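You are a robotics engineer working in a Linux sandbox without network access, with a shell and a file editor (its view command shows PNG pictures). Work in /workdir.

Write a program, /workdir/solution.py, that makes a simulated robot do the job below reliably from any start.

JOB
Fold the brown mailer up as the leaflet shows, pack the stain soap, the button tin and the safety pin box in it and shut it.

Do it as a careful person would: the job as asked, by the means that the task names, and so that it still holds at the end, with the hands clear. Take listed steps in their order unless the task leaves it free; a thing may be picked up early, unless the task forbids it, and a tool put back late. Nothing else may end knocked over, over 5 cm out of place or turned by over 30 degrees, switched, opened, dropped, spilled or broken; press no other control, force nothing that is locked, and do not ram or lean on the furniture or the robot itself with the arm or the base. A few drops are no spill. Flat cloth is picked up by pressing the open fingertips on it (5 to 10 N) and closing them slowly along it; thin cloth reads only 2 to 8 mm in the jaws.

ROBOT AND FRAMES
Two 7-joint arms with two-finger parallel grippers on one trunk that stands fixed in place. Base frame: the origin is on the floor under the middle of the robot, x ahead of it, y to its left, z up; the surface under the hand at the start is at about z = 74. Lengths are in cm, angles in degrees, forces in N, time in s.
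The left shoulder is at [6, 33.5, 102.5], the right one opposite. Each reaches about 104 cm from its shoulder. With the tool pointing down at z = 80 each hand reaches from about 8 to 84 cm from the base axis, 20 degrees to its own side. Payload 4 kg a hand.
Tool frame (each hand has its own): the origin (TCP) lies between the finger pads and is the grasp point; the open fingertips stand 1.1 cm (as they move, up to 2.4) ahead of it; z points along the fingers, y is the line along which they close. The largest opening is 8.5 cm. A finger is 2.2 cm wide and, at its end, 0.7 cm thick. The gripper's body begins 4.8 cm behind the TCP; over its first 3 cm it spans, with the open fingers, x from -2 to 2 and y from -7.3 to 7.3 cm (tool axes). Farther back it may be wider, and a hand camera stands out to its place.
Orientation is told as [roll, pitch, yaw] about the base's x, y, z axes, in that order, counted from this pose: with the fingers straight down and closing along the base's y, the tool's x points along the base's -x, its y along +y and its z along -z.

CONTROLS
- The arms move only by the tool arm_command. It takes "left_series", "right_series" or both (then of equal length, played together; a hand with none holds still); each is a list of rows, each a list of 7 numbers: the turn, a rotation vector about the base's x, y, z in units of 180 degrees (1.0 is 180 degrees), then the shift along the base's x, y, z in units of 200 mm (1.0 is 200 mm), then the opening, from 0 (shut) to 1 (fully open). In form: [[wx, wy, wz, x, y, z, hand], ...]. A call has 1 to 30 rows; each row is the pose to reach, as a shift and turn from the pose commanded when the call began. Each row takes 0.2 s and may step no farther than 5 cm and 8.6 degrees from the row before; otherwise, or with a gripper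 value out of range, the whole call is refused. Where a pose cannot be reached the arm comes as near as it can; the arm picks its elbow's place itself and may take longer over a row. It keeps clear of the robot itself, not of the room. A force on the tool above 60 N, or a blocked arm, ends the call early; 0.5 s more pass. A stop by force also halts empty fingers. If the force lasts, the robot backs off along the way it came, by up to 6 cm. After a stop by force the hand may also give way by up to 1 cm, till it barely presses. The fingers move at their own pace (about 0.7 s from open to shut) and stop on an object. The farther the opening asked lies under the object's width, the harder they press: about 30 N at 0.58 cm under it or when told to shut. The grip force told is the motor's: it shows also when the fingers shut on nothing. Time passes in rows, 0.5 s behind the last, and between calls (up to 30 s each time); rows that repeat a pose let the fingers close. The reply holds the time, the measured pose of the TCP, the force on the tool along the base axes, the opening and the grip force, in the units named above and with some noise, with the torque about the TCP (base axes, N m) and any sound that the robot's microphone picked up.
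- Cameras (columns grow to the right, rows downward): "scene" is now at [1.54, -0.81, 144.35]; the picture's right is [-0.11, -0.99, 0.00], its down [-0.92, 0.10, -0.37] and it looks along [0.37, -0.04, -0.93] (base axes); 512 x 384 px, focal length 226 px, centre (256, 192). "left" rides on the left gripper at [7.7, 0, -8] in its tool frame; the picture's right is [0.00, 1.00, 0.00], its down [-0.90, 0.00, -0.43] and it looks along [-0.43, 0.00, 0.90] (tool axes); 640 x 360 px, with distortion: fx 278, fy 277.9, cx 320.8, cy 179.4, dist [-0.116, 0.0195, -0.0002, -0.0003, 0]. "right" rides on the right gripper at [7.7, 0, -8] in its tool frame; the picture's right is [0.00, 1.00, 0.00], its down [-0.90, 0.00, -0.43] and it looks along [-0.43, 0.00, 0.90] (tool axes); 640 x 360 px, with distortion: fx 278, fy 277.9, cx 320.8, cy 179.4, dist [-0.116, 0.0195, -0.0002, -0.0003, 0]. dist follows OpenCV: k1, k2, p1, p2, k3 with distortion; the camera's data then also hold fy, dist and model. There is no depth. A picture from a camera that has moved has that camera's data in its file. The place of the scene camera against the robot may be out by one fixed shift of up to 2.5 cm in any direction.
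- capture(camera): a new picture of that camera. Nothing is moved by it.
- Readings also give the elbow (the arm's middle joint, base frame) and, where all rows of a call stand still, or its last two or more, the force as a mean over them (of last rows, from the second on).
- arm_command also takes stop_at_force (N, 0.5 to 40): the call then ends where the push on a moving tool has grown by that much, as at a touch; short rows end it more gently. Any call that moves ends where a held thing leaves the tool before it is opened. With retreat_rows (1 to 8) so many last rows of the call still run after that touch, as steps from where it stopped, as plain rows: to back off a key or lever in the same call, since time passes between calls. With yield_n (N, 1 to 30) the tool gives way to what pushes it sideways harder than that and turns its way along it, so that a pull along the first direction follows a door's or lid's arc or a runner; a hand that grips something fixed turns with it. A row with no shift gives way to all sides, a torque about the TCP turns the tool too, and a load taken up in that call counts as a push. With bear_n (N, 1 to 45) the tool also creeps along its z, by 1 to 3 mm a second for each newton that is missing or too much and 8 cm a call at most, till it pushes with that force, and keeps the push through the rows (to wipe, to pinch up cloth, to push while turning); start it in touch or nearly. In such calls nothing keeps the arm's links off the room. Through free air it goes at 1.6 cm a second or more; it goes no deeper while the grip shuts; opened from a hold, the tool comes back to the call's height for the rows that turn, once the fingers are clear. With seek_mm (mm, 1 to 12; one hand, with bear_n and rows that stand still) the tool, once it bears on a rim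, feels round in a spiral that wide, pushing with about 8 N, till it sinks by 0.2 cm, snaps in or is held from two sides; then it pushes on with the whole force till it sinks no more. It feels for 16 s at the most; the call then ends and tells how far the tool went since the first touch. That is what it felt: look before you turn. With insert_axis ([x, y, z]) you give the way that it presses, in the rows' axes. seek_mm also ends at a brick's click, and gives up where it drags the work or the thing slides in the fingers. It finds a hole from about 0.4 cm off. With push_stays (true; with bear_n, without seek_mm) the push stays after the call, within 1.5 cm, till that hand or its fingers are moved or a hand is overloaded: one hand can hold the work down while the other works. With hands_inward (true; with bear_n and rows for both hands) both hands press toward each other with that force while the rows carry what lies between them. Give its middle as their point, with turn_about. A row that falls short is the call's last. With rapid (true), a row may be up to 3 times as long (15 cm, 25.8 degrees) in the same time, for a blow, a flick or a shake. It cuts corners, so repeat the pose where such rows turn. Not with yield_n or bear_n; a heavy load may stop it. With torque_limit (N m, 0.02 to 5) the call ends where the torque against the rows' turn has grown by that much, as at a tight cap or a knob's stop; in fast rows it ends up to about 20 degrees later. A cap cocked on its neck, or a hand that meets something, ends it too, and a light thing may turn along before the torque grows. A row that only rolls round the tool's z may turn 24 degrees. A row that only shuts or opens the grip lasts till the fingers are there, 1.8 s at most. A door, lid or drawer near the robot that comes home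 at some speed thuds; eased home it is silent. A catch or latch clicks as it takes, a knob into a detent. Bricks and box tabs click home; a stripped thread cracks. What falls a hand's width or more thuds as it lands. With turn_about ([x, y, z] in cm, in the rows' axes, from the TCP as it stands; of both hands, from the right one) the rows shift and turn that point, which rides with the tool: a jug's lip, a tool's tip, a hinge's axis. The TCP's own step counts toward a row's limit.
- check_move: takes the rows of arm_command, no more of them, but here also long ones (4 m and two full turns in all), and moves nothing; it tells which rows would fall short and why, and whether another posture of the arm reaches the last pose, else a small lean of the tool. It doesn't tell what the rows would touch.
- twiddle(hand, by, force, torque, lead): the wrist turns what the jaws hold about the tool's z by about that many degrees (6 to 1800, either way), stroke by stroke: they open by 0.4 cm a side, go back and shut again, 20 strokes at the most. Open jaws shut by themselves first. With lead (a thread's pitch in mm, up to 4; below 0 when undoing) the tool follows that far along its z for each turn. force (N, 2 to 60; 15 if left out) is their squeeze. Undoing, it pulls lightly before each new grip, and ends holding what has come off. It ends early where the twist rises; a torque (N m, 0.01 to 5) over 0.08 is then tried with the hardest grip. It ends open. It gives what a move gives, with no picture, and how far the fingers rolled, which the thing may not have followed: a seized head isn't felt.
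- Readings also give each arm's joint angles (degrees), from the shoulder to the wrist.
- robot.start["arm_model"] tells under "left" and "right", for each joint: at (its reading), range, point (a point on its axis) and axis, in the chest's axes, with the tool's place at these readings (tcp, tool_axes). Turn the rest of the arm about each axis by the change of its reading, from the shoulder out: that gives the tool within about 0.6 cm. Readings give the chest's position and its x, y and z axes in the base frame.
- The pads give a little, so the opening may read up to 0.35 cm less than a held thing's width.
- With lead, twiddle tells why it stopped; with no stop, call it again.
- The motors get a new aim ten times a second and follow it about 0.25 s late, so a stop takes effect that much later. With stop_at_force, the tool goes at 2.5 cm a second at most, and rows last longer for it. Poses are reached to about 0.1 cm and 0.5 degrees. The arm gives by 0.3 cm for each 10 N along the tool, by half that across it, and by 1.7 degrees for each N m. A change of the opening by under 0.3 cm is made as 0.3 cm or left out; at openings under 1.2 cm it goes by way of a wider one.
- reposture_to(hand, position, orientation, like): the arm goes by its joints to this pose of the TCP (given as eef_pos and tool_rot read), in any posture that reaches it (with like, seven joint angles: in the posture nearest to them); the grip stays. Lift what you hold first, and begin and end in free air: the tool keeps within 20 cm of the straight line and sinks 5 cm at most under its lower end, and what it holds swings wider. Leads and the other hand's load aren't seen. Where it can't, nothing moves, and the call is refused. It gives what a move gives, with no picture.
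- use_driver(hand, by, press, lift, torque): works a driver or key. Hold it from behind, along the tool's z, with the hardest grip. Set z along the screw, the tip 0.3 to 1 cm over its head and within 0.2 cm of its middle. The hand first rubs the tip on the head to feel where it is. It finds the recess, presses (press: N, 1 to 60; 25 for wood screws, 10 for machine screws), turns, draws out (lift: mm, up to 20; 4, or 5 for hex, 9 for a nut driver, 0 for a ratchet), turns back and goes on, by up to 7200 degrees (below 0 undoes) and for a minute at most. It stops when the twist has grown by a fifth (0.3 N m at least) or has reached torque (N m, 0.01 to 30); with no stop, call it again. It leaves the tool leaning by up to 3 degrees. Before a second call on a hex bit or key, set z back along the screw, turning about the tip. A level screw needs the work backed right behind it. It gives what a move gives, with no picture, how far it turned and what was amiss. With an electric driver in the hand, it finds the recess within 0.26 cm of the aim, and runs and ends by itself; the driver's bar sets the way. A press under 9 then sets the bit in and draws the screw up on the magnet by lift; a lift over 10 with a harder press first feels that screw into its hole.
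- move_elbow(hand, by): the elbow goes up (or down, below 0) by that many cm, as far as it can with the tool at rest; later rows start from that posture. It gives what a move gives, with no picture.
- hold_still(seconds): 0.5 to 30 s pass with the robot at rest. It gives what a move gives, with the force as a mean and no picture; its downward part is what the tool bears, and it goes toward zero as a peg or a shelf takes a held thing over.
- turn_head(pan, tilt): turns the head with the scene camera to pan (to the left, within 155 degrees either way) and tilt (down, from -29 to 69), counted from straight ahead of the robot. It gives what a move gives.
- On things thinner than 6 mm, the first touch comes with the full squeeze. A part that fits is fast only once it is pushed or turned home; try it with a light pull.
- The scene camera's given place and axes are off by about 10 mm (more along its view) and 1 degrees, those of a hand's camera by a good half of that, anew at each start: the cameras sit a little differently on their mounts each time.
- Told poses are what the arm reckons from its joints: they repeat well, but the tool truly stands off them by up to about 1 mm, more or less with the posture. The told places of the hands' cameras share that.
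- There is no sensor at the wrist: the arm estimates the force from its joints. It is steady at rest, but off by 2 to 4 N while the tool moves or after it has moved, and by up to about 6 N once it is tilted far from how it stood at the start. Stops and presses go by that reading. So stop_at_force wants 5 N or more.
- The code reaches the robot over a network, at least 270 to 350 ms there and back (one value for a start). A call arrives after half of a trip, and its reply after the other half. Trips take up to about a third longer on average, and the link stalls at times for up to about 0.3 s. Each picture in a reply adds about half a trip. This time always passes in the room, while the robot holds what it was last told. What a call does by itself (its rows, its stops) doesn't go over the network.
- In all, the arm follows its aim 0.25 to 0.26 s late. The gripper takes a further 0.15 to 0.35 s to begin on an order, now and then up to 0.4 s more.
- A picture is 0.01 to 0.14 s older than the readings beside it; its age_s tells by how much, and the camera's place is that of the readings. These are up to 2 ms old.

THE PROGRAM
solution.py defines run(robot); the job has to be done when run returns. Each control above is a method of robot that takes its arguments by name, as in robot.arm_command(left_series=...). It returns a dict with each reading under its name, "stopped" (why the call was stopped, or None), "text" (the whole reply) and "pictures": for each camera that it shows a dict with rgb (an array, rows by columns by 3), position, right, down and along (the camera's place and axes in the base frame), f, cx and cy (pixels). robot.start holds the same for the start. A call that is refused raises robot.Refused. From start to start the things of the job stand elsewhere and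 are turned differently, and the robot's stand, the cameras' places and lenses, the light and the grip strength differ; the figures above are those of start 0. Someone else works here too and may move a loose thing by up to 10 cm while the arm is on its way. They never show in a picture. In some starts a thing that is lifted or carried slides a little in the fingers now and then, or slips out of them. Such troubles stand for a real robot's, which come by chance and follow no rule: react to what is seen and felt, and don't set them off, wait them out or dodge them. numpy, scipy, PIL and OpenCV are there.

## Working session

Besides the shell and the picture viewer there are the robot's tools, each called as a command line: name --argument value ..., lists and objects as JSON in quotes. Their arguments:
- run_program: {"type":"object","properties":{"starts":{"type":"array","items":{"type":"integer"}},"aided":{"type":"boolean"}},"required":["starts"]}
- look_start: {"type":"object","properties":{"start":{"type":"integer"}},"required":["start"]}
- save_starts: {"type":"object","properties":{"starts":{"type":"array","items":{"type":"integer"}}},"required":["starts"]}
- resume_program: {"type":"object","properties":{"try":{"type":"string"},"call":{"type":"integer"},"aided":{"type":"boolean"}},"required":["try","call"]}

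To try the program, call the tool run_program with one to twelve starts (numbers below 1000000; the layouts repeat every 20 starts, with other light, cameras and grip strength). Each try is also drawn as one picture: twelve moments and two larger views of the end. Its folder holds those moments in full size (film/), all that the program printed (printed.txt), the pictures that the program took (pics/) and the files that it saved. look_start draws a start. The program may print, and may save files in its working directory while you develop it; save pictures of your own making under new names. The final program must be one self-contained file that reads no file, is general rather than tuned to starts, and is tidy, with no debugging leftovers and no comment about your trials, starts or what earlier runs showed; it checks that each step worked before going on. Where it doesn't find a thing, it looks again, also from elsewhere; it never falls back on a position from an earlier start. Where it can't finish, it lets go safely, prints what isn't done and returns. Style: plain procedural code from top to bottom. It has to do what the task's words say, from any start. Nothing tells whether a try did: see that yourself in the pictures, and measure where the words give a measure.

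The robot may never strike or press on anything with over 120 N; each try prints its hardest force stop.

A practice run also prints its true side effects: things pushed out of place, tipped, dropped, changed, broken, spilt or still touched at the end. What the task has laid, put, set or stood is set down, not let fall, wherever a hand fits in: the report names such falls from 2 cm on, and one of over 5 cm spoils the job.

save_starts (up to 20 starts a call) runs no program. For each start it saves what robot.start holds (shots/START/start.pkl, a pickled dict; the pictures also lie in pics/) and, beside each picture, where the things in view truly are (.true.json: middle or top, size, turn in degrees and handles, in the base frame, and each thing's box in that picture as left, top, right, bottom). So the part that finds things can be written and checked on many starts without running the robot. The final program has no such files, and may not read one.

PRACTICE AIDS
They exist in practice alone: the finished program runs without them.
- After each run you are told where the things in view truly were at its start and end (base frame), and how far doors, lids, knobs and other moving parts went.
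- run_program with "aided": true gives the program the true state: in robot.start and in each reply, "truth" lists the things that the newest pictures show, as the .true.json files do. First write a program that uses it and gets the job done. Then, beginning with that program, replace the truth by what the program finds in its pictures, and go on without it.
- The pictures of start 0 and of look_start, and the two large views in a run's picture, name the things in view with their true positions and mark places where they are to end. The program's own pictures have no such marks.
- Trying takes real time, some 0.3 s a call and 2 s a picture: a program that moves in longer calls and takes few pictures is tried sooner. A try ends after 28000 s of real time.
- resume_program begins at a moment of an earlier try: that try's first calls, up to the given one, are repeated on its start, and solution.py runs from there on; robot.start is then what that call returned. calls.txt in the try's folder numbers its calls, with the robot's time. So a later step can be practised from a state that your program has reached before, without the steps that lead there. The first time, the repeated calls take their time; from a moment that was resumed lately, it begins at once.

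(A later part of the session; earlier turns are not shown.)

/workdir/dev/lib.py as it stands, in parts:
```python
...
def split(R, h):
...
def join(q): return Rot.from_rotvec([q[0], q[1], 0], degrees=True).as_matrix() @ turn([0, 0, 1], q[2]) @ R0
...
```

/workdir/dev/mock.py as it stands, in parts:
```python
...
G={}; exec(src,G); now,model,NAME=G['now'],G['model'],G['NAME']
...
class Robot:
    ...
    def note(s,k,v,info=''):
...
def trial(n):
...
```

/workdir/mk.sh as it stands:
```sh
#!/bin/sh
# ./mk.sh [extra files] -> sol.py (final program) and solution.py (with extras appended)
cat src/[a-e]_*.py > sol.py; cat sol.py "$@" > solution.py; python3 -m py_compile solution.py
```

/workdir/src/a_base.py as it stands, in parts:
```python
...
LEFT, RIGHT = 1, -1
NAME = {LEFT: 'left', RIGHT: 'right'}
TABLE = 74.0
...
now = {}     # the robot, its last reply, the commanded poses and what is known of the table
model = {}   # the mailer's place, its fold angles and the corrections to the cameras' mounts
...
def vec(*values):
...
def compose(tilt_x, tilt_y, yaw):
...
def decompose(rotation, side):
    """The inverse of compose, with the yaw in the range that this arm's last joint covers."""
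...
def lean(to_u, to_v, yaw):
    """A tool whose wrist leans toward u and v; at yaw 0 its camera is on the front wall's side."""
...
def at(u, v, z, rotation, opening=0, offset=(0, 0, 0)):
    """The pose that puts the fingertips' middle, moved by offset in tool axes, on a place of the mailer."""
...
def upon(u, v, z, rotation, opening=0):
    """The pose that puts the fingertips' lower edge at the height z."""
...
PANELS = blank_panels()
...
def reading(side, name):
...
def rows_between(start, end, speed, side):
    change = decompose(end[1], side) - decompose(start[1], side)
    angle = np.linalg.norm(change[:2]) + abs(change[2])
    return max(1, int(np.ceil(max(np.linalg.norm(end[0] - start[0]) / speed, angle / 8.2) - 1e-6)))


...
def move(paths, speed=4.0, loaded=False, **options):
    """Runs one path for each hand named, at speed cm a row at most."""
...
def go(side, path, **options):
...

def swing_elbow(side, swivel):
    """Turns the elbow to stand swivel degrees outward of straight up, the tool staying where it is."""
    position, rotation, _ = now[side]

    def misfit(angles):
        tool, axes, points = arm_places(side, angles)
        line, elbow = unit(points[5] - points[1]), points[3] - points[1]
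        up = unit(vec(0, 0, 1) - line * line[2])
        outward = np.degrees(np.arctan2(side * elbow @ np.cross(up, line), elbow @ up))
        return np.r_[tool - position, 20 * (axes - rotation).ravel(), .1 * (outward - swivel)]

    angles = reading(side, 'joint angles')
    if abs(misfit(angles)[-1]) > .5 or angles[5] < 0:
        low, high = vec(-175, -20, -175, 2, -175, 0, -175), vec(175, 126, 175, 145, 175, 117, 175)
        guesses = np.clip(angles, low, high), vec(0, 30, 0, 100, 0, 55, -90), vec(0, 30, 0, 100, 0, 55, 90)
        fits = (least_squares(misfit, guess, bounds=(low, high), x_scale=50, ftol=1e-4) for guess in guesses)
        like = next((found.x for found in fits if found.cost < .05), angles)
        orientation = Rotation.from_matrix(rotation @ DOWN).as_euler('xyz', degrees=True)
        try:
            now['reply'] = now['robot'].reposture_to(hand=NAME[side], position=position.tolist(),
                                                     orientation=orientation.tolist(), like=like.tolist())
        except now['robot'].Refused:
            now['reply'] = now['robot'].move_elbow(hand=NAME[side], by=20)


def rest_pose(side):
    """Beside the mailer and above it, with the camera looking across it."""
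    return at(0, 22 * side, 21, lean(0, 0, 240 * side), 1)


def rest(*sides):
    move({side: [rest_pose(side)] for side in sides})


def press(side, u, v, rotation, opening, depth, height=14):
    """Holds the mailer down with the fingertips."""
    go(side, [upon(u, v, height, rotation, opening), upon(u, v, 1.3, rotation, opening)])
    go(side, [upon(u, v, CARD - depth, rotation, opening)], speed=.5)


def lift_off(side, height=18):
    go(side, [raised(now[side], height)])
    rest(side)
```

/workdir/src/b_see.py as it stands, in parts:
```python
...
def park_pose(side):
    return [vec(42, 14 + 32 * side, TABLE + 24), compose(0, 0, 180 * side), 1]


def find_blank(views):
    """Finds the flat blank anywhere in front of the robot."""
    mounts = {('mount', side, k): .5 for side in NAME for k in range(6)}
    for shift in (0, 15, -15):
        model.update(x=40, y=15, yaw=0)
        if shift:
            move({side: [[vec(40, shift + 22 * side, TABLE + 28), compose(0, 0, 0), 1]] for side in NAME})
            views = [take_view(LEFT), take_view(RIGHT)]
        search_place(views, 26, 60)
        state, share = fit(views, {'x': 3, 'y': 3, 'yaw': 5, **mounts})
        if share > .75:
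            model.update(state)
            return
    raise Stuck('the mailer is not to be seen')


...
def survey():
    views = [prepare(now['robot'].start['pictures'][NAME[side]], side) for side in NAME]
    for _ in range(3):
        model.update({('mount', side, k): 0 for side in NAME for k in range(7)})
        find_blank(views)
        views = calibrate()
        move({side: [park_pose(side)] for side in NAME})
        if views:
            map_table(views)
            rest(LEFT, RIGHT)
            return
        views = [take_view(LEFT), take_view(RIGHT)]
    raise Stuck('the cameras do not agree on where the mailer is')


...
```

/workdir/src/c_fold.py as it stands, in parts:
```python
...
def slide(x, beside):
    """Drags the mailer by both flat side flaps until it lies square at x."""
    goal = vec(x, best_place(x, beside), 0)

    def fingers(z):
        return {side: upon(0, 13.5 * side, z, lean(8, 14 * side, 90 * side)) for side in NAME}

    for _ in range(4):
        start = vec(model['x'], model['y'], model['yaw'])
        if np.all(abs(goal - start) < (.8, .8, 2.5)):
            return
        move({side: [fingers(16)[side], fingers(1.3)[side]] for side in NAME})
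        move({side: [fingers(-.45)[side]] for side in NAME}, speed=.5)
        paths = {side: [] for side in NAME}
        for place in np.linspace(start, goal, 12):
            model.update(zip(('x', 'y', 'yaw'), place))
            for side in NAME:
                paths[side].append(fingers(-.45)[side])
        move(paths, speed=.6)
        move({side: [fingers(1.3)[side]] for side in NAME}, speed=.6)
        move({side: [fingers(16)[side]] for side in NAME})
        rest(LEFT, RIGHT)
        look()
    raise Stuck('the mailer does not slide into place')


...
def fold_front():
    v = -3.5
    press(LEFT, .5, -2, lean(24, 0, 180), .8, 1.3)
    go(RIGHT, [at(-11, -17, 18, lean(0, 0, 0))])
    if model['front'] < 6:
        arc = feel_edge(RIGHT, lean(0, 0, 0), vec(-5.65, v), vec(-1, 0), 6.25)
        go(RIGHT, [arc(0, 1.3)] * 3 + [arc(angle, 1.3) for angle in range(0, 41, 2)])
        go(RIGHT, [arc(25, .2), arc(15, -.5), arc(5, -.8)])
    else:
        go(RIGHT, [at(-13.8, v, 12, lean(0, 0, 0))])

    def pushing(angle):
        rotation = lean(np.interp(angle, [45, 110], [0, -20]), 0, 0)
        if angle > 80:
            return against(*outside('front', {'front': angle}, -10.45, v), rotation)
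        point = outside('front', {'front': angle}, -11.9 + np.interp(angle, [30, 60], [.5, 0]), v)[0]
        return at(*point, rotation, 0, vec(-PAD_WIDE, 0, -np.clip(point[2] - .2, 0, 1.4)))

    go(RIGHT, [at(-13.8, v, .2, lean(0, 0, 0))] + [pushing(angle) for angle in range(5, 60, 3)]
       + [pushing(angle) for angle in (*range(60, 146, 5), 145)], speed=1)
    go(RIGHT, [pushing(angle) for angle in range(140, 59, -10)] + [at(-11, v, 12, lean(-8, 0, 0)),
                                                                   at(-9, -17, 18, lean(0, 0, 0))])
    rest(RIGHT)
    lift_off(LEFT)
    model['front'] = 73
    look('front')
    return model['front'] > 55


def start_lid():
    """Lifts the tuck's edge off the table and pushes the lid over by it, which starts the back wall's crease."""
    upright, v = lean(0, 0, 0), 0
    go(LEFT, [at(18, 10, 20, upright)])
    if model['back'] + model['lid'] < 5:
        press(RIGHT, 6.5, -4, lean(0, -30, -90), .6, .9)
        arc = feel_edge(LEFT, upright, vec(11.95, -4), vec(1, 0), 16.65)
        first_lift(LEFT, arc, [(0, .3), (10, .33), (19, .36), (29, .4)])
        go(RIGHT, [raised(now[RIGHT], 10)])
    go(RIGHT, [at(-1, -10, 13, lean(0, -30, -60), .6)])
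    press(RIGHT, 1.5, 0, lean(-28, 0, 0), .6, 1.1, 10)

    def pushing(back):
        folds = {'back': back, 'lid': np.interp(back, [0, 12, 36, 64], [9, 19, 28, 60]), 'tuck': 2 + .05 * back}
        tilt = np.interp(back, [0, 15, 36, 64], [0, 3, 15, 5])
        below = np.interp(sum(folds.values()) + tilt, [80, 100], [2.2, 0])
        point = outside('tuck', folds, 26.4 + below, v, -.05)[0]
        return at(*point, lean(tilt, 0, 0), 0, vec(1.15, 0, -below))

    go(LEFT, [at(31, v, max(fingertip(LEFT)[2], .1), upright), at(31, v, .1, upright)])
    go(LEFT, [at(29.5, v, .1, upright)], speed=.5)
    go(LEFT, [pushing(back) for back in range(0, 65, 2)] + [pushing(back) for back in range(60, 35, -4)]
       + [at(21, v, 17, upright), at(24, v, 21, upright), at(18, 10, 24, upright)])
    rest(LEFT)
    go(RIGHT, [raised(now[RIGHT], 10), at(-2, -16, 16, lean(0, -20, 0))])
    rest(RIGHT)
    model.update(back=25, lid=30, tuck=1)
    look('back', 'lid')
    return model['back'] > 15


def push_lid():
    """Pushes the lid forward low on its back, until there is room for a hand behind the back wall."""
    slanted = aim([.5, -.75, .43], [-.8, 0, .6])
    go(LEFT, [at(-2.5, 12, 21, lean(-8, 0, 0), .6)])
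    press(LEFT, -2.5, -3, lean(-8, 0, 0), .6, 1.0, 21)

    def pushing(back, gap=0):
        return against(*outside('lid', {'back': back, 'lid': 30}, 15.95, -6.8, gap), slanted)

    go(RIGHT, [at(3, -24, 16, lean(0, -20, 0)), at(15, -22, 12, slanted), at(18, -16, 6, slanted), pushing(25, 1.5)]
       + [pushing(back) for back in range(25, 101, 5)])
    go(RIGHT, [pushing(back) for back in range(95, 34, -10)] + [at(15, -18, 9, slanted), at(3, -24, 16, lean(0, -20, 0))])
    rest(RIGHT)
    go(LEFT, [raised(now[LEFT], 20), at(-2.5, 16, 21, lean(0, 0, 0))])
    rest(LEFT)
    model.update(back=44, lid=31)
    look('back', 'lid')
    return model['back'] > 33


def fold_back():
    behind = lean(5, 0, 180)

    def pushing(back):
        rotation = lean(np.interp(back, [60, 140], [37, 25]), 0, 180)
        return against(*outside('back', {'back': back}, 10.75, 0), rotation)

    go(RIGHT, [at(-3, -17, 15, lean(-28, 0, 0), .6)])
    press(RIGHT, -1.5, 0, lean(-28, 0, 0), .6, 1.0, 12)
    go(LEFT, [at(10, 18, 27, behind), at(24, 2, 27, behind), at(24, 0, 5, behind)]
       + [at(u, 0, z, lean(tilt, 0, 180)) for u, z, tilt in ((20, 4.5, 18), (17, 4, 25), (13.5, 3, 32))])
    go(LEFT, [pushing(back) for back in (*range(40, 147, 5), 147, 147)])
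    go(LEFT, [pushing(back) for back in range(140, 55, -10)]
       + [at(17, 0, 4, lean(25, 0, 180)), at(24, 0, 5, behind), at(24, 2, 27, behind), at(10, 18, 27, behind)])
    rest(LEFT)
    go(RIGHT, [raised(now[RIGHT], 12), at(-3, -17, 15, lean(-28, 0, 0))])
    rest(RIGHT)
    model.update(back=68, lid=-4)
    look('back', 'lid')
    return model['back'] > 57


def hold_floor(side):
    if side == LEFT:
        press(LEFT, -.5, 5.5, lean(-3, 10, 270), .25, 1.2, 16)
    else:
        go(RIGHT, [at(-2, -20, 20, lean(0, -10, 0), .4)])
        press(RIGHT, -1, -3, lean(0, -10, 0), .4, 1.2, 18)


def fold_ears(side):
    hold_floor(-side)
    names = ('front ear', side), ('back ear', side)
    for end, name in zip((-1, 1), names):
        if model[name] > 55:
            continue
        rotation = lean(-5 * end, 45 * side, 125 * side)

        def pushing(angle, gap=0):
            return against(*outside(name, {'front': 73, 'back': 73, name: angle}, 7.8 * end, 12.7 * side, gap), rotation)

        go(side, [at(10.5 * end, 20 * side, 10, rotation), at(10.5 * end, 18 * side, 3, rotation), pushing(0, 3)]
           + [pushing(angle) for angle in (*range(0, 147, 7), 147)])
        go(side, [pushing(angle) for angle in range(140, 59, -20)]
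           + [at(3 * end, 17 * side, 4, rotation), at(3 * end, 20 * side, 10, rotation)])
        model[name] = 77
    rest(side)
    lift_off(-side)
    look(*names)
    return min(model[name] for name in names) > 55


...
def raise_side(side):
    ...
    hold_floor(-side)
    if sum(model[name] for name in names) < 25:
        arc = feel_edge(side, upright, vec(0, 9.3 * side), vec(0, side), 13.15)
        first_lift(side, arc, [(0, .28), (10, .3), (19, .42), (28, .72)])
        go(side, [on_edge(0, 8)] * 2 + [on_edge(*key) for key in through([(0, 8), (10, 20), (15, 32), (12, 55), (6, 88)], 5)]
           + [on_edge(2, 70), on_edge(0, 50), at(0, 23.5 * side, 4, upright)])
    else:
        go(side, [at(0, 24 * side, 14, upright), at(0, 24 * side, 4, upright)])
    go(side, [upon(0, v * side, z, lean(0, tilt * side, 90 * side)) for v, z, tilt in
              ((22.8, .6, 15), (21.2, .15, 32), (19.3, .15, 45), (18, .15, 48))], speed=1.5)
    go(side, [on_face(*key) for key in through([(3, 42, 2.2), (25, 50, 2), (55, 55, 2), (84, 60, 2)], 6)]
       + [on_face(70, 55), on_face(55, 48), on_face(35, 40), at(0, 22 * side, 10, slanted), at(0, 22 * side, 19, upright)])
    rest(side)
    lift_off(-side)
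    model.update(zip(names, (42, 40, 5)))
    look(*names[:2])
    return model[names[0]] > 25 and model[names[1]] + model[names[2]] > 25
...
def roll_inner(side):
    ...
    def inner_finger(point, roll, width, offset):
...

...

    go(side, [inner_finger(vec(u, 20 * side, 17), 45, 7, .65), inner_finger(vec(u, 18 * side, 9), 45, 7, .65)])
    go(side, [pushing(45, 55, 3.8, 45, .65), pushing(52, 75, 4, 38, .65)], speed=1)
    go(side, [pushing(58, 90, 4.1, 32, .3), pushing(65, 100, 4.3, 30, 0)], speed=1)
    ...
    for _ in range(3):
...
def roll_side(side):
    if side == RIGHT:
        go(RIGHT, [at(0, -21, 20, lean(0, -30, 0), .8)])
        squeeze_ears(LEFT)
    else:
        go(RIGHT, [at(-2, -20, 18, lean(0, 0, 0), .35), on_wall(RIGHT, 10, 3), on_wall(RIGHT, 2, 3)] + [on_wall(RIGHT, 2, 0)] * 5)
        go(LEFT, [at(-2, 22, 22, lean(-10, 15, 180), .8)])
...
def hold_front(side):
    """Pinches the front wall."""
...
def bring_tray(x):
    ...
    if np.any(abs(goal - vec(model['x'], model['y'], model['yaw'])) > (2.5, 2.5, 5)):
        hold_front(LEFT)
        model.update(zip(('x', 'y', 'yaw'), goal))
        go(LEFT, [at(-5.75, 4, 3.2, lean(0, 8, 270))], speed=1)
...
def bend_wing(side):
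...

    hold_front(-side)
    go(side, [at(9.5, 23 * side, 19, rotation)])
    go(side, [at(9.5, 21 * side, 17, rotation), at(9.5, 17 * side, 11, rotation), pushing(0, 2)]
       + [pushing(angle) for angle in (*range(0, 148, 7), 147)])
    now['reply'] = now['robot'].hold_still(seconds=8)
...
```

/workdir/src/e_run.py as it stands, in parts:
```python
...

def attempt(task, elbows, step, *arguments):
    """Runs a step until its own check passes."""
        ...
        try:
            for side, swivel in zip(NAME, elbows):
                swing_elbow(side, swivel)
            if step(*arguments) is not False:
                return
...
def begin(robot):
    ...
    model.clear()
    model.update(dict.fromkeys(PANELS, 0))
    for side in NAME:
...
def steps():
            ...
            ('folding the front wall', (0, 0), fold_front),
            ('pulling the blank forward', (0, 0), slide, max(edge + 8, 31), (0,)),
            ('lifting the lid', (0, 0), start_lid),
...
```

```bash
cd /workdir; python3 - <<'E'
import pickle,numpy as np
for n in range(20):
    s=pickle.load(open(f'shots/{n}/start.pkl','rb'))
    print(n,np.round(s['left_joint angles']).astype(int),np.round(s['left_tool_rot']),np.round(s['right_joint angles']).astype(int),np.round(s['right_tool_rot']))
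E
```

```text
0 [ -1  16 -33  86   9  80 147] [0. 0. 0.] [-17  16 -50  89  12  81 146] [ 0. -0. -0.]
1 [ -8  22 -28  88  10  73 158] [ 0. -0.  0.] [ -4  19 -42  82  12  84 143] [0. 0. 0.]
2 [  8  34 -31  71  17  79 142] [ 0.  0. -0.] [-37  39 -66  84  36  80 150] [ 0. -0. -0.]
3 [ -8  29 -39  85  19  72 147] [0. 0. 0.] [-10  18 -45  88  12  80 144] [ 0. -0.  0.]
4 [ -6  23 -29  83  11  77 156] [0. 0. 0.] [-14  31 -50  83  24  77 143] [0. 0. 0.]
5 [ -7  29 -39  82  18  75 147] [-0.  0.  0.] [-10  18 -45  88  12  80 144] [0. 0. 0.]
6 [  33   24   64   83  -21   86 -150] [ 0.  0. -0.] [ 32  23  -3  78   1  79 146] [ 0.  0. -0.]
7 [ 26  39 -16  49  10  93 142] [0. 0. 0.] [  27   26   51   92  -20   72 -153] [0. 0. 0.]
8 [ -9  29 -39  87  19  71 147] [0. 0. 0.] [-25  32 -61  88  29  77 141] [ 0. -0. -0.]
9 [ 23  18 -26  88   8  75 130] [ 0. -0. -0.] [  28   26   52   94  -22   71 -151] [ 0. -0.  0.]
10 [-22  22 -42  92  16  72 156] [ 0.  0. -0.] [ 12  21 -26  78   9  84 142] [0. 0. 0.]
11 [-22  37 -68  81  34  84 135] [ 0. -0.  0.] [-22  31 -59  85  27  79 142] [ 0. -0.  0.]
12 [ -2  22 -25  78   9  82 157] [0. 0. 0.] [-10  31 -47  79  23  79 143] [ 0. -0. -0.]
13 [-25  36 -70  82  33  85 136] [0. 0. 0.] [-10  30 -47  78  22  81 144] [ 0.  0. -0.]
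14 [  32   30   52   84  -24   77 -159] [0. 0. 0.] [ 13  34 -26  67  14  82 143] [ 0.  0. -0.]
15 [ 19  24 -22  78   9  79 139] [ 0. -0. -0.] [-38  33 -78  85  33  88 140] [ 0.  0. -0.]
16 [-12  29 -42  87  20  71 147] [0. 0. 0.] [-25  33 -63  86  30  79 140] [ 0. -0. -0.]
17 [  2  30 -29  84  15  70 148] [ 0.  0. -0.] [-31  40 -62  81  35  80 149] [ 0.  0. -0.]
18 [-12  25 -39  84  16  77 152] [-0.  0.  0.] [-34  37 -78  87  36  85 136] [0. 0. 0.]
19 [-17  38 -63  82  34  81 134] [0. 0. 0.] [-32  33 -73  82  31  88 140] [ 0. -0. -0.]
```

```bash
cd /workdir; cat > dev/ed.py <<'E'
import re
A,B,C,D,E=['/workdir/src/'+n for n in('a_base.py','b_see.py','c_fold.py','d_pack.py','e_run.py')]
def sub(f,a,b,n=1):
    s=open(f).read(); assert s.count(a)==n,(f,a,s.count(a)); open(f,'w').write(s.replace(a,b))
def fn(f,name,new):
    """replace top-level function"""
    s=open(f).read(); m=re.search(r'^def '+name+r'\(.*?(?=^\S|\Z)(?<=\n)',s[:],re.S|re.M)
    i=s.index('def '+name+'(') if s.startswith('def '+name+'(') else s.index('\ndef '+name+'(')+1
    m=re.compile(r'\n(?=\S)').search(s,i); j=m.end() if m else len(s)
    open(f,'w').write(s[:i]+(new.strip('\n')+'\n'+('\n\n' if m else '') if new.strip() else '')+s[j:])
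E
python3 - <<'E'
from dev.ed import *
fn(A,'blend','''
def turn_between(start, end, side):
    change = decompose(end, side) - decompose(start, side)
    if abs(change[2]) > 335:
        change[2] -= 360 * np.sign(change[2])
    return change


def blend(start, end, share, side):
    angles = decompose(start[1], side) + turn_between(start[1], end[1], side) * share
    return [start[0] + (end[0] - start[0]) * share, compose(*angles), end[2]]
''')
sub(A,"    change = decompose(end[1], side) - decompose(start[1], side)\n    angle","    change = turn_between(start[1], end[1], side)\n    angle")
fn(A,'rest_pose','''
def rest_pose(side, yaw=240):
    """Beside the mailer and above it; at the usual yaw the camera looks across it."""
    return at(0, 22 * side, 21, lean(0, 0, yaw * side), 1)
''')
fn(A,'rest','''
def rest(*sides):
    move({side: [rest_pose(side)] for side in sides})


def ready(left, right):
    """Gives each hand, where it rests, the yaw and the elbow's swivel that the next step needs."""
    wanted = {LEFT: left, RIGHT: right}
    move({side: [rest_pose(side, yaw * side)] for side, (yaw, _) in wanted.items()})
    for side, (_, swivel) in wanted.items():
        swing_elbow(side, swivel)
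''')
sub(B,"def find_blank(views):",'''def unwind():
    """Parks the hands, each rolling the way that takes its last joint away from the end of its range."""
    paths = {}
    for side in NAME:
        way = side * np.sign(reading(side, 'joint angles')[6])
        positions = np.linspace(now[side][0], park_pose(side)[0], 13)
        paths[side] = [[position, compose(0, 0, 15 * k * way), 1] for k, position in enumerate(positions)]
    move(paths)
    for side in NAME:
        swing_elbow(side, 5)


def find_blank(views):''')
sub(B,"compose(0, 0, 0), 1]] for side in NAME})","compose(0, 0, 180), 1]] for side in NAME})")
sub(B,"vec(40, shift + 22 * side, TABLE + 28)","vec(46, shift + 22 * side, TABLE + 27)")
sub(B,"for shift in (0, 15, -15):","for shift in (0, 15, 2):")
sub(B,"""    for _ in range(3):
        model.update({('mount'""","""    unwind()
    for _ in range(3):
        model.update({('mount'""")
sub(B,"vec(42, 14 + 32 * side, TABLE + 24)","vec(42, 13 + 33 * side, TABLE + 24)")
s=open(E).read().replace("(0, 0), ","").replace("def attempt(task, elbows, step","def attempt(task, step").replace("""            for side, swivel in zip(NAME, elbows):
                swing_elbow(side, swivel)
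""","").replace("max(edge + 8, 31)","max(edge + 9.5, 30.5)"); open(E,'w').write(s)
sub(C,"""        move({side: [fingers(16)[side], fingers(1.3)""","""        ready((90, 5), (-90, 20))
        move({side: [fingers(16)[side], fingers(1.3)""")
sub(C,"""    press(LEFT, .5, -2,""","""    ready((180, 15), (0, 15))
    press(LEFT, .5, -2,""")
sub(C,"""    go(LEFT, [at(18, 10, 20, upright)])
""","""    ready((60, 0), (-60, 30))
    go(LEFT, [at(24, 4, 20, lean(0, 0, 30))])
""")
sub(C,"at(24, v, 21, upright), at(18, 10, 24, upright)])","at(24, v, 21, upright), at(18, 10, 24, lean(0, 0, 60))])")
sub(C,"""    go(LEFT, [at(-2.5, 12, 21, lean(-8, 0, 0), .6)])
    press(LEFT, -2.5, -3, lean(-8, 0, 0), .6, 1.0, 21)
""","""    ready((60, 0), (0, 10))
    press(LEFT, -2.5, -1, lean(-4, -8, 15), .6, 1.0, 21)
""")
sub(C,"at(-2.5, 16, 21, lean(0, 0, 0))])","rest_pose(LEFT, 90)])")
sub(C,"""    go(RIGHT, [at(-3, -17, 15, lean(-28, 0, 0), .6)])
    press(RIGHT, -1.5""","""    ready((180, 0), (0, 15))
    go(RIGHT, [at(-3, -17, 15, lean(-28, 0, 0), .6)])
    press(RIGHT, -1.5""")
sub(C,"""        go(RIGHT, [at(-2, -20, 20, lean(0, -10, 0), .4)])
""","")
sub(C,"""    hold_floor(-side)
    names = ('front ear'""","""    ready(*(((125, -10), (0, 15)) if side == LEFT else ((270, 10), (-125, 40))))
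    hold_floor(-side)
    names = ('front ear'""")
sub(C,"""    hold_floor(-side)
    if sum(""","""    ready(*(((90, -10), (0, 15)) if side == LEFT else ((270, 10), (-90, 40))))
    hold_floor(-side)
    if sum(""")
sub(C,"""        go(RIGHT, [at(0, -21, 20, lean(0, -30, 0), .8)])
""","""        ready((270, 10), (0, 30))
""")
sub(C,"""        go(RIGHT, [at(-2, -20, 18, lean(0, 0, 0), .35), on_wall""","""        ready((180, -25), (0, 15))
        go(RIGHT, [at(-2, -20, 18, lean(0, 0, 0), .35), on_wall""")
sub(C,"""        hold_front(LEFT)
        model.update""","""        ready((270, 10), (-240, 10))
        hold_front(LEFT)
        model.update""")
sub(C,"""    hold_front(LEFT)
    go(RIGHT, [at(0, -22, 22, lean(0, 0, 0), .4), pinching""","""    ready((270, 10), (0, 10))
    hold_front(LEFT)
    go(RIGHT, [pinching""")
sub(C,"""    hold_front(-side)
""","""    ready(*(((125, 5), (-270, 15)) if side == LEFT else ((270, 10), (-125, 5))))
    hold_front(-side)
""")
E
cat > dev/scan.py <<'E'
# python3 dev/scan.py <task regex> : worst margins of each arm for several elbow swivels
import sys
from mock import *
import mock
SW=[-45,-30,-15,0,15,30,45]; NS=[0,6,7,14,18,19,2]
attempt0=G['attempt']; ready0=G['ready']; swing0=G['swing_elbow']; track0=mock.track
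def job(a):
    n,sw=a
    def attempt(task,step,*args):
        r=now['robot']; use=re.search(sys.argv[1],task)
        if not use: r.check=lambda h:None; mock.track=lambda h,q,p,R:(q,None); G['swing_elbow']=lambda *a:None
        else:
            for h in r.q: r.q[h],r.P[h]=track0(h,[0,25,0,100,0,55,-90],*r.c[h][:2])
        attempt0(task,step,*args)
        if not use: del r.check; mock.track=track0; G['swing_elbow']=swing0
    G['attempt']=attempt; G['ready']=lambda l,r:ready0((l[0],sw),(r[0],sw))
    return trial(n)[1]
from multiprocessing import Pool
res=Pool(2).map(job,[(n,sw) for sw in SW for n in NS])
for task in max(res,key=len):
    if not re.search(sys.argv[1],task) or 'finding' in task: continue
    for H in 'LR':
        o=f'{task[-18:]:18} {H}'
        for i,sw in enumerate(SW):
            v,k=min((v,k) for w in res[i*len(NS):][:len(NS)] for k,(v,_) in w.get(task,{}).items() if k.startswith((H+'q',H+'arm',H+'ik')) or k=='arms')
            o+=f' |{sw}:'+('ok' if v>2.4 else f'{v:.0f} {k[1:].replace("arm","")[:5]}')
        print(o)
E
./mk.sh; export OMP_NUM_THREADS=1; python3 dev/mock.py finding 0 6 7 11 14 18 19 16 10 2 9; time python3 dev/scan.py .
```

```text
multiprocessing.pool.RemoteTraceback: 
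"""
Traceback (most recent call last):
  File "/workdir/dev/mock.py", line 94, in trial
    G['run'](r); return n,dict(r.w),r.rows,r.calls
    ~~~~~~~~^^^
  File "<string>", line 1076, in run
  File "<string>", line 593, in survey
  File "<string>", line 532, in unwind
  File "<string>", line 220, in move
  File "/workdir/dev/mock.py", line 71, in arm_command
    for h in ser: s.check(h)
                  ~~~~~~~^^^
  File "/workdir/dev/mock.py", line 42, in check
    t=G['box_axes']().T@(p+R[:,2]*2.3-G['box_origin']()); i=f"tip{t.round(0)} q{q.round(0)}"
      ~~~~~~~~~~~~~^^
  File "<string>", line 71, in box_axes
KeyError: 'yaw'
"""

The above exception was the direct cause of the following exception:

Traceback (most recent call last):
  File "/workdir/dev/mock.py", line 97, in <module>
    ns=[int(a) for a in sys.argv[2:]] or range(20); res=Pool(2).map(trial,ns); print('rows',res[0][2:])
                                                        ~~~~~~~~~~~^^^^^^^^^^
KeyError: 'yaw'
multiprocessing.pool.RemoteTraceback: 
"""
Traceback (most recent call last):
  File "/workdir/dev/scan.py", line 17, in job
    return trial(n)[1]
           ~~~~~^^^
  File "/workdir/dev/mock.py", line 94, in trial
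    G['run'](r); return n,dict(r.w),r.rows,r.calls
    ~~~~~~~~^^^
  File "<string>", line 1076, in run
  File "<string>", line 593, in survey
  File "<string>", line 532, in unwind
  File "<string>", line 220, in move
  File "/workdir/dev/mock.py", line 71, in arm_command
    for h in ser: s.check(h)
                  ~~~~~~~^^^
  File "/workdir/dev/mock.py", line 42, in check
    t=G['box_axes']().T@(p+R[:,2]*2.3-G['box_origin']()); i=f"tip{t.round(0)} q{q.round(0)}"
      ~~~~~~~~~~~~~^^
  File "<string>", line 71, in box_axes
KeyError: 'yaw'
"""

The above exception was the direct cause of the following exception:

Traceback (most recent call last):
  File "/workdir/dev/scan.py", line 19, in <module>
    res=Pool(2).map(job,[(n,sw) for sw in SW for n in NS])
KeyError: 'yaw'

real	0m1.126s
user	0m1.049s
sys	0m0.160s
```

```bash
cd /workdir; python3 - <<'E'
from dev.ed import *
sub(E,"model.update(dict.fromkeys(PANELS, 0))","model.update(dict.fromkeys(PANELS, 0), x=40, y=15, yaw=0)")
E
./mk.sh; export OMP_NUM_THREADS=1; python3 dev/mock.py finding 0 6 7 11 14 18 19 16 10 2 9 2>&1 | tail; python3 dev/scan.py . 2>&1 | tail -40
```

```text
rows (2759, 237)
finding the mailer     Larmshelf 1.8 #0 x1 tip[ 3 3 30 ] q[ -2 15 -32 88 8 79 142 ]
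finding the mailer     Rarmshelf 1.4 #0 x2 tip[ 2 -34 31 ] q[-16 16 -49 89 12 80 139 ]
squaring the blank L |-45:-4 rms |-30:-4 rms |-15:2 rms |0:ok |15:ok |30:ok |45:ok
squaring the blank R |-45:-4 rms |-30:-4 rms |-15:2 rms |0:2 q6lo |15:2 q6lo |30:ok |45:ok
ing the front wall L |-45:-10 rms |-30:-9 rms |-15:-7 rms |0:ok |15:ok |30:ok |45:ok
ing the front wall R |-45:-105 q7 |-30:-9 rms |-15:-7 rms |0:ok |15:ok |30:ok |45:ok
 the blank forward L |-45:-2 rms |-30:-1 rms |-15:ok |0:ok |15:ok |30:ok |45:ok
 the blank forward R |-45:-2 rms |-30:-1 rms |-15:ok |0:ok |15:ok |30:ok |45:ok
lifting the lid    L |-45:-72 q7 |-30:-11 q7 |-15:-9 q7 |0:ok |15:-6 rms |30:ok |45:ok
lifting the lid    R |-45:-12 q7 |-30:-7 q7 |-15:-4 q7 |0:-0 q6lo |15:-6 rms |30:-0 q6lo |45:-0 q6lo
raising the lid    L |-45:-69 q7 |-30:-11 rms |-15:-8 rms |0:ok |15:ok |30:ok |45:ok
raising the lid    R |-45:-104 q7 |-30:-22 q7 |-15:-21 q7 |0:-13 q7 |15:-0 backw |30:-0 backw |45:-0 backw
ding the back wall L |-45:0 rms |-30:ok |-15:ok |0:2 shelf |15:-6 rms |30:2 shelf |45:2 shelf
ding the back wall R |-45:-105 q7 |-30:0 q7 |-15:ok |0:ok |15:-6 rms |30:ok |45:ok
ing the blank back L |-45:-3 rms |-30:-2 rms |-15:1 rms |0:ok |15:ok |30:ok |45:ok
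ing the blank back R |-45:-3 rms |-30:-2 rms |-15:1 rms |0:ok |15:ok |30:ok |45:ok
ding the left ears L |-45:-8 rms |-30:-4 rms |-15:ok |0:ok |15:0 leftw |30:-6 leftw |45:-9 leftw
ding the left ears R |-45:-109 q7 |-30:-4 rms |-15:2 q7 |0:ok |15:ok |30:ok |45:ok
ing the right ears L |-45:-3 rms |-30:ok |-15:ok |0:ok |15:ok |30:ok |45:1 q7
ing the right ears R |-45:-3 rms |-30:2 q4 |-15:ok |0:-9 q6lo |15:-6 q6lo |30:-7 q6lo |45:-9 q6lo
ing the right wall L |-45:-6 rms |-30:ok |-15:ok |0:ok |15:ok |30:ok |45:1 q7
ing the right wall R |-45:-6 rms |-30:0 q7 |-15:-3 q6lo |0:-1 q6lo |15:-1 q6lo |30:-2 q6lo |45:-45 q7
sing the left wall L |-45:-8 rms |-30:-3 q7 |-15:-0 q7 |0:ok |15:-4 leftw |30:-7 leftw |45:-8 leftw
sing the left wall R |-45:-109 q7 |-30:-2 rms |-15:2 q7 |0:ok |15:ok |30:ok |45:ok
ing the right wall L |-45:-6 rms |-30:ok |-15:ok |0:ok |15:ok |30:ok |45:ok
ing the right wall R |-45:-108 q7 |-30:-40 q7 |-15:-40 q7 |0:-39 q7 |15:-9 q7 |30:1 q6lo |45:1 q6lo
ling the left wall L |-45:-7 rms |-30:-6 rms |-15:-6 rms |0:-20 q6lo |15:-4 q6lo |30:-6 leftw |45:-9 leftw
ling the left wall R |-45:-108 q7 |-30:-6 rms |-15:-6 rms |0:ok |15:ok |30:ok |45:ok
moving the tray    L |-45:-3 rms |-30:ok |-15:ok |0:ok |15:ok |30:ok |45:0 q7
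moving the tray    R |-45:-3 rms |-30:ok |-15:ok |0:ok |15:ok |30:ok |45:ok
bending the tuck   L |-45:-3 rms |-30:1 rms |-15:ok |0:ok |15:ok |30:ok |45:-1 q7
bending the tuck   R |-45:-106 q7 |-30:-15 q7 |-15:-7 q6hi |0:ok |15:ok |30:ok |45:-5 right
ing the right wing L |-45:-6 rms |-30:ok |-15:ok |0:ok |15:ok |30:ok |45:-1 q7
ing the right wing R |-45:-6 rms |-30:ok |-15:ok |0:2 q6lo |15:-1 q6lo |30:-2 right |45:-5 right
ding the left wing L |-45:-7 rms |-30:-3 rms |-15:ok |0:ok |15:2 leftw |30:-4 leftw |45:-7 leftw
ding the left wing R |-45:-7 rms |-30:-3 rms |-15:ok |0:ok |15:ok |30:-3 q7 |45:-8 q7
```

```bash
cd /workdir; cat > dev/trace.py <<'E'
# python3 dev/trace.py <task regex> <layout> <hand> [swL swR] [every]
import sys
from mock import *
import mock
n=int(sys.argv[2]); H=sys.argv[3]; attempt0=G['attempt']; ready0=G['ready']; swing0=G['swing_elbow']; track0=mock.track; k=[0]
def attempt(task,step,*args):
    r=now['robot']; use=re.search(sys.argv[1],task)
    if not use: r.check=lambda h:None; mock.track=lambda h,q,p,R:(q,None); G['swing_elbow']=lambda *a:None
    else:
        for h in r.q: r.q[h],r.P[h]=track0(h,[0,25,0,100,0,55,-90],*r.c[h][:2])
        def chk(h):
            if h!=H: return
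            k[0]+=1
            if k[0]%int(sys.argv[6] if len(sys.argv)>6 else 5): return
            p,R,o=r.c[h]; P=r.P[h]; d=P[5]-P[1]; d/=np.linalg.norm(d); up=np.array([0,0,1])-d*d[2]; up/=np.linalg.norm(up); e=P[3]-P[1]
            print('tip',(G['box_axes']().T@(p+R[:,2]*2.3-G['box_origin']())).round().astype(int),'q',r.q[h].round().astype(int),'elbow',P[3].round().astype(int),'sw',round(np.degrees(np.arctan2((1 if h=='left' else -1)*e@np.cross(up,d),e@up))))
        r.check=chk
    attempt0(task,step,*args)
    del r.check; mock.track=track0; G['swing_elbow']=swing0
G['attempt']=attempt
if len(sys.argv)>4: G['ready']=lambda l,r:ready0((l[0],float(sys.argv[4])),(r[0],float(sys.argv[5])))
trial(n)
E
export OMP_NUM_THREADS=1; python3 dev/trace.py "right ears" 19 right 10 40 4 2>&1 | head -16;echo; python3 dev/trace.py "right ears" 6 right 10 40 4 2>&1 | head -12
```

```text
tip [  0 -22  20] q [ 20  24 -27  96  12  63 -49] elbow [ 22 -28 141] sw 13
tip [  0 -22  20] q [ 11  27 -40  96  19  65  -1] elbow [ 24 -30 140] sw 20
tip [-10 -20  10] q [-31  52 -64 139  50   2 -12] elbow [ 34 -51 129] sw 47
tip [ -6 -13   2] q [ -8  59 -44 129  48 -11  -9] elbow [ 41 -39 125] sw 38
tip [ -3 -11   2] q [-10  63 -50 122  50  -2 -11] elbow [ 42 -40 122] sw 44
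tip [-3 -7  3] q [ -3  61 -49 118  47  -3 -13] elbow [ 43 -36 123] sw 43
tip [ -3 -14   3] q [-17  63 -53 125  52   0  -9] elbow [ 41 -45 122] sw 46
tip [ 10 -20  10] q [-34  68 -73 110  51  25   1] elbow [ 38 -55 119] sw 64
tip [  6 -12   3] q [-12  61 -47 116  56  -4 -12] elbow [ 42 -41 123] sw 41
tip [  3 -11   2] q [ -3  56 -37 121  49 -15 -10] elbow [ 41 -35 126] sw 31
tip [ 2 -7  3] q [  5  55 -36 118  45 -15 -11] elbow [ 40 -31 127] sw 30
tip [  3 -14   3] q [-11  56 -42 123  55 -11 -11] elbow [ 40 -40 126] sw 35
tip [  2 -20  12] q [-29  49 -69 121  44  20 -29] elbow [ 33 -49 130] sw 47
tip [  1 -21  16] q [-12  32 -57 110  21  40 -66] elbow [ 27 -38 139] sw 30
tip [  0 -22  20] q [  12   26  -38   96   17   64 -115] elbow [ 24 -30 140] sw 18

tip [  0 -22  20] q [ 32  37 -26  74  16  73 -57] elbow [ 28 -20 136] sw 18
tip [  0 -22  20] q [ 25  40 -39  74  25  75  -9] elbow [ 30 -22 135] sw 27
tip [-10 -20  10] q [ -8  51 -57 126  44   0 -17] elbow [ 38 -38 129] sw 42
tip [ -6 -13   2] q [  6  62 -46 112  45  -4 -16] elbow [ 43 -30 123] sw 41
tip [ -3 -11   2] q [  4  67 -52 105  46   5 -14] elbow [ 44 -31 120] sw 47
tip [-3 -7  3] q [  9  67 -52  99  45   7 -16] elbow [ 44 -28 119] sw 48
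tip [ -3 -14   3] q [ -1  65 -53 109  47   5 -13] elbow [ 44 -35 121] sw 47
tip [ 10 -20  10] q [-15  67 -67  98  48  22  -3] elbow [ 43 -44 120] sw 59
tip [  6 -12   3] q [  3  65 -48 100  51   3 -14] elbow [ 44 -32 121] sw 43
tip [  3 -11   2] q [ 10  60 -40 104  47  -6 -17] elbow [ 42 -27 124] sw 35
tip [ 2 -7  3] q [ 16  61 -38 100  45  -4 -19] elbow [ 41 -24 123] sw 34
tip [  3 -14   3] q [  4  60 -42 107  50  -5 -16] elbow [ 42 -31 124] sw 37
```

```bash
cd /workdir; python3 - <<'E'
from dev.ed import *
sub(C,"""        go(side, [at(10.5 * end, 20 * side, 10, rotation), at(10.5 * end, 18 * side, 3, rotation), pushing(0, 3)]
""","""        go(side, [at(10.5 * end, 20 * side, 10, rotation)])
        swing_elbow(side, 0)
        go(side, [at(10.5 * end, 18 * side, 3, rotation), pushing(0, 3)]
""")
sub(C,"""    go(side, [upon(0, v * side, z, lean(0, tilt""","""    swing_elbow(side, 0)
    go(side, [upon(0, v * side, z, lean(0, tilt""")
sub(C,"""    go(side, [inner_finger(vec(u, 20 * side, 17), 45, 7, .65), inner_finger(vec(u, 18 * side, 9), 45, 7, .65)])
""","""    go(side, [inner_finger(vec(u, 20 * side, 19), 22, 7, .65)])
    swing_elbow(side, 0)
    go(side, [inner_finger(vec(u, 20 * side, 17), 45, 7, .65), inner_finger(vec(u, 18 * side, 9), 45, 7, .65)])
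""")
sub(C,"""    go(side, [at(9.5, 23 * side, 19, rotation)])
""","""    go(side, [at(9.5, 23 * side, 19, rotation)])
    swing_elbow(side, 0)
""")
sub(C,"""        press(RIGHT, 6.5, -4, lean(0, -30, -90), .6, .9)""","""        press(RIGHT, 6.5, -4, lean(5, -15, -60), .6, .9)""")
sub(C,"""    go(RIGHT, [at(-1, -10, 13, lean(0, -30, -60), .6)])
""","""    go(RIGHT, [at(0, -6, 13, lean(-10, -5, -20), .6)])
""")
sub(A,"def rest_pose(side, yaw=240)","def rest_pose(side, yaw=230)")
E
cat > dev/scan2.py <<'E'
# python3 dev/scan2.py <task regex> <hand> first,values second,values
import sys,itertools
from mock import *
import mock
NS=[0,6,7,14,18,19,2]; H=sys.argv[2]; grid=[[int(x) for x in a.split(',')] for a in sys.argv[3:]]
attempt0=G['attempt']; swing0=G['swing_elbow']; track0=mock.track; check0=Robot.check
def job(a):
    n,sw=a
    def attempt(task,step,*args):
        r=now['robot']; use=re.search(sys.argv[1],task); k=[0]
        def swing(side,v):
            if use and NAME[side]==H: swing0(side,sw[min(k[0],len(sw)-1)]); k[0]+=1
        def chk(h):
            if not use or h!=H: return
            q=r.q[h]; A=np.linspace(r.P[h][3],r.P[h][5],4); E,Y=r.l['E'],r.l['Yr']
            for key,v in dict(q7=(175-abs(q[6]))/2,q6=q[5]/3,q6hi=(117-q[5])/2,q4=(145-q[3])/1.5,q135=(175-abs(q[[0,2,4]]).max())/2,lwall=Y+114.5-A[:,1].max(),rwall=A[:,1].min()-Y+27.5,back=E+45.5-A[:,0].max(),low=A[:,2].min()-86,
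              inner=(r.P[h][3][1]*(1 if h=='left' else -1)-(12 if h=='left' else -5))/2).items(): r.note(key,v)
        r.check=chk; G['swing_elbow']=swing; mock.track=lambda h,q,p,R:track0(h,q,p,R) if use and h==H else (q,None)
        if use: r.q[H],r.P[H]=track0(H,[0,25,0,100,0,55,-90],*r.c[H][:2])
        attempt0(task,step,*args)
    G['attempt']=attempt; Robot.check=lambda s,h:None; mock.track=lambda h,q,p,R:(q,None); G['swing_elbow']=lambda *a:None
    return [w for t,w in trial(n)[1].items() if re.search(sys.argv[1],t)][0]
from multiprocessing import Pool
C=list(itertools.product(*grid)); res=Pool(2).map(job,[(n,sw) for sw in C for n in NS]); o=f'{sys.argv[1]} {H}:'
for i,sw in enumerate(C):
    v,k,n=min((v,k,NS[j]) for j,w in enumerate(res[i*len(NS):][:len(NS)]) for k,(v,_) in w.items() if k!='room')
    o+=f' |{",".join(map(str,sw))}: {v:.0f} {k}#{n}'
print(o)
E
./mk.sh; export OMP_NUM_THREADS=1; s() { python3 dev/scan2.py "$@" 2>&1 | tail -3; }
time s "right ears" right -15,0 -20,-10,0
s "raising the right" right -10,5 -30,-15,0
s "rolling the right" right 0,20 -30,-15,0,50,70
s "rolling the left" left -15,0 -35,-25,-15
s "right wing" right -15,0 -20,-10,0
s "lifting the lid" right 0,15,30,45
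s "raising the lid" right 10,20,30
```

```text
right ears right: |-15,-20: -0 Rswing#19 |-15,-10: -0 Rswing#19 |-15,0: -0 Rswing#19 |0,-20: -4 Rswing#14 |0,-10: -0 Rswing#6 |0,0: -0 q6#6
raising the right right: |-10,-30: 0 Rswing#19 |-10,-15: -2 q6#6 |-10,0: -1 q6#19 |5,-30: 0 q7#19 |5,-15: -2 q6#19 |5,0: -1 q6#19
rolling the right right: |0,-30: -118 q7#6 |0,-15: -115 q7#14 |0,0: -39 q7#19 |0,50: -7 q7#7 |0,70: -7 q7#7 |20,-30: -118 q7#6 |20,-15: -115 q7#14 |20,0: -109 q7#2 |20,50: 1 q6#19 |20,70: 4 Rswing#6
rolling the left left: |-15,-35: -7 inner#7 |-15,-25: -6 inner#7 |-15,-15: -5 inner#7 |0,-35: -7 inner#7 |0,-25: -6 inner#7 |0,-15: -19 q6#18
right wing right: |-15,-20: -1 Rswing#19 |-15,-10: -1 Rswing#19 |-15,0: -1 Rswing#19 |0,-20: 3 Rswing#6 |0,-10: 7 Rswing#6 |0,0: 7 Rswing#6
lifting the lid right: |0: 1 inner#6 |15: 2 inner#6 |30: 3 inner#6 |45: 3 inner#6
raising the lid right: |10: -0 back#19 |20: -0 back#19 |30: -0 back#19
real	1m3.738s
user	1m46.427s
sys	0m0.300s
```

```bash
cd /workdir; python3 - <<'E'
from dev.ed import *
sub(C,"""        go(side, [at(10.5 * end, 20 * side, 10, rotation)])
        swing_elbow(side, 0)
        go(side, [at(10.5 * end, 18 * side, 3, rotation), pushing(0, 3)]
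""","""        go(side, [at(10.5 * end, 20 * side, 10, rotation), at(10.5 * end, 18 * side, 3, rotation), pushing(0, 3)]
""")
sub(C,"""    swing_elbow(side, 0)
    go(side, [upon(0, v * side, z, lean(0, tilt""","""    go(side, [upon(0, v * side, z, lean(0, tilt""")
sub(C,"""    go(side, [inner_finger(vec(u, 20 * side, 19), 22, 7, .65)])
    swing_elbow(side, 0)
""","")
sub(C,"""    go(side, [at(9.5, 23 * side, 19, rotation)])
    swing_elbow(side, 0)
""","""    go(side, [at(9.5, 23 * side, 19, rotation)])
""")
sub('dev/scan2.py',"q6=q[5]/3,","")
sub('dev/scan2.py',",\n              inner=(r.P[h][3][1]*(1 if h=='left' else -1)-(12 if h=='left' else -5))/2)",")")
sub('dev/scan2.py',"        attempt0(task,step,*args)\n","        attempt0(task,step,*args)\n        if use: r.note('flip',r.q[H][5]/3)\n")
sub('dev/scan2.py',"if k!='room'","if k not in('room','Rswing','Lswing')")
E
./mk.sh; export OMP_NUM_THREADS=1; s() { python3 dev/scan2.py "$@" 2>&1 | tail -3; }
s "right ears" right -30,-20,-10,0,10,20,30,40,50
s "raising the right" right -30,-20,-10,0,10,20,30,40,50
s "rolling the right" right 10,20,30,40,50,60
s "rolling the left" left -45,-35,-25,-15,-5,10,20
s "right wing" right -30,-20,-10,0,10,20
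s "raising the left" left -20,-10,-5,0,5,10
s "left ears" left -20,-10,0,10
s "left wing" left -20,-10,0,10
s "lifting the lid" left -5,0,5,10,20,30
s "tuck" right 0,10,20,30
```

```text
right ears right: |-30: 2 q4#19 |-20: 2 q4#19 |-10: 3 q4#19 |0: 3 q4#19 |10: 4 q4#19 |20: 4 q4#19 |30: 4 q4#19 |40: 4 q4#19 |50: -42 q7#19
raising the right right: |-30: 0 q7#19 |-20: -2 q7#19 |-10: 11 low#6 |0: 11 low#0 |10: 11 low#7 |20: 11 low#7 |30: 10 rwall#14 |40: -40 q7#19 |50: -39 q7#6
rolling the right right: |10: -18 q7#7 |20: -2 q7#7 |30: 9 rwall#14 |40: 7 rwall#14 |50: 5 rwall#14 |60: 4 rwall#14
rolling the left left: |-45: -0 q4#19 |-35: -0 q4#19 |-25: -0 q4#19 |-15: 0 q4#19 |-5: -20 flip#14 |10: -24 flip#2 |20: -3 lwall#7
right wing right: |-30: 11 q4#19 |-20: 11 q4#19 |-10: 11 q4#19 |0: 12 q4#19 |10: 7 rwall#14 |20: 2 rwall#14
raising the left left: |-20: -2 q7#19 |-10: 2 q7#19 |-5: 7 q7#19 |0: 3 lwall#7 |5: -0 lwall#7 |10: -4 lwall#7
left ears left: |-20: 8 q7#19 |-10: 9 q4#7 |0: 10 q4#7 |10: 4 lwall#7
left wing left: |-20: 8 lwall#7 |-10: 8 lwall#7 |0: 8 lwall#7 |10: 6 lwall#7
lifting the lid left: |-5: -4 q7#14 |0: 3 back#19 |5: -4 q7#19 |10: -7 q7#19 |20: -3 q135#18 |30: 3 back#19
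tuck right: |0: 3 low#6 |10: 3 low#6 |20: 3 low#7 |30: 3 low#7
```

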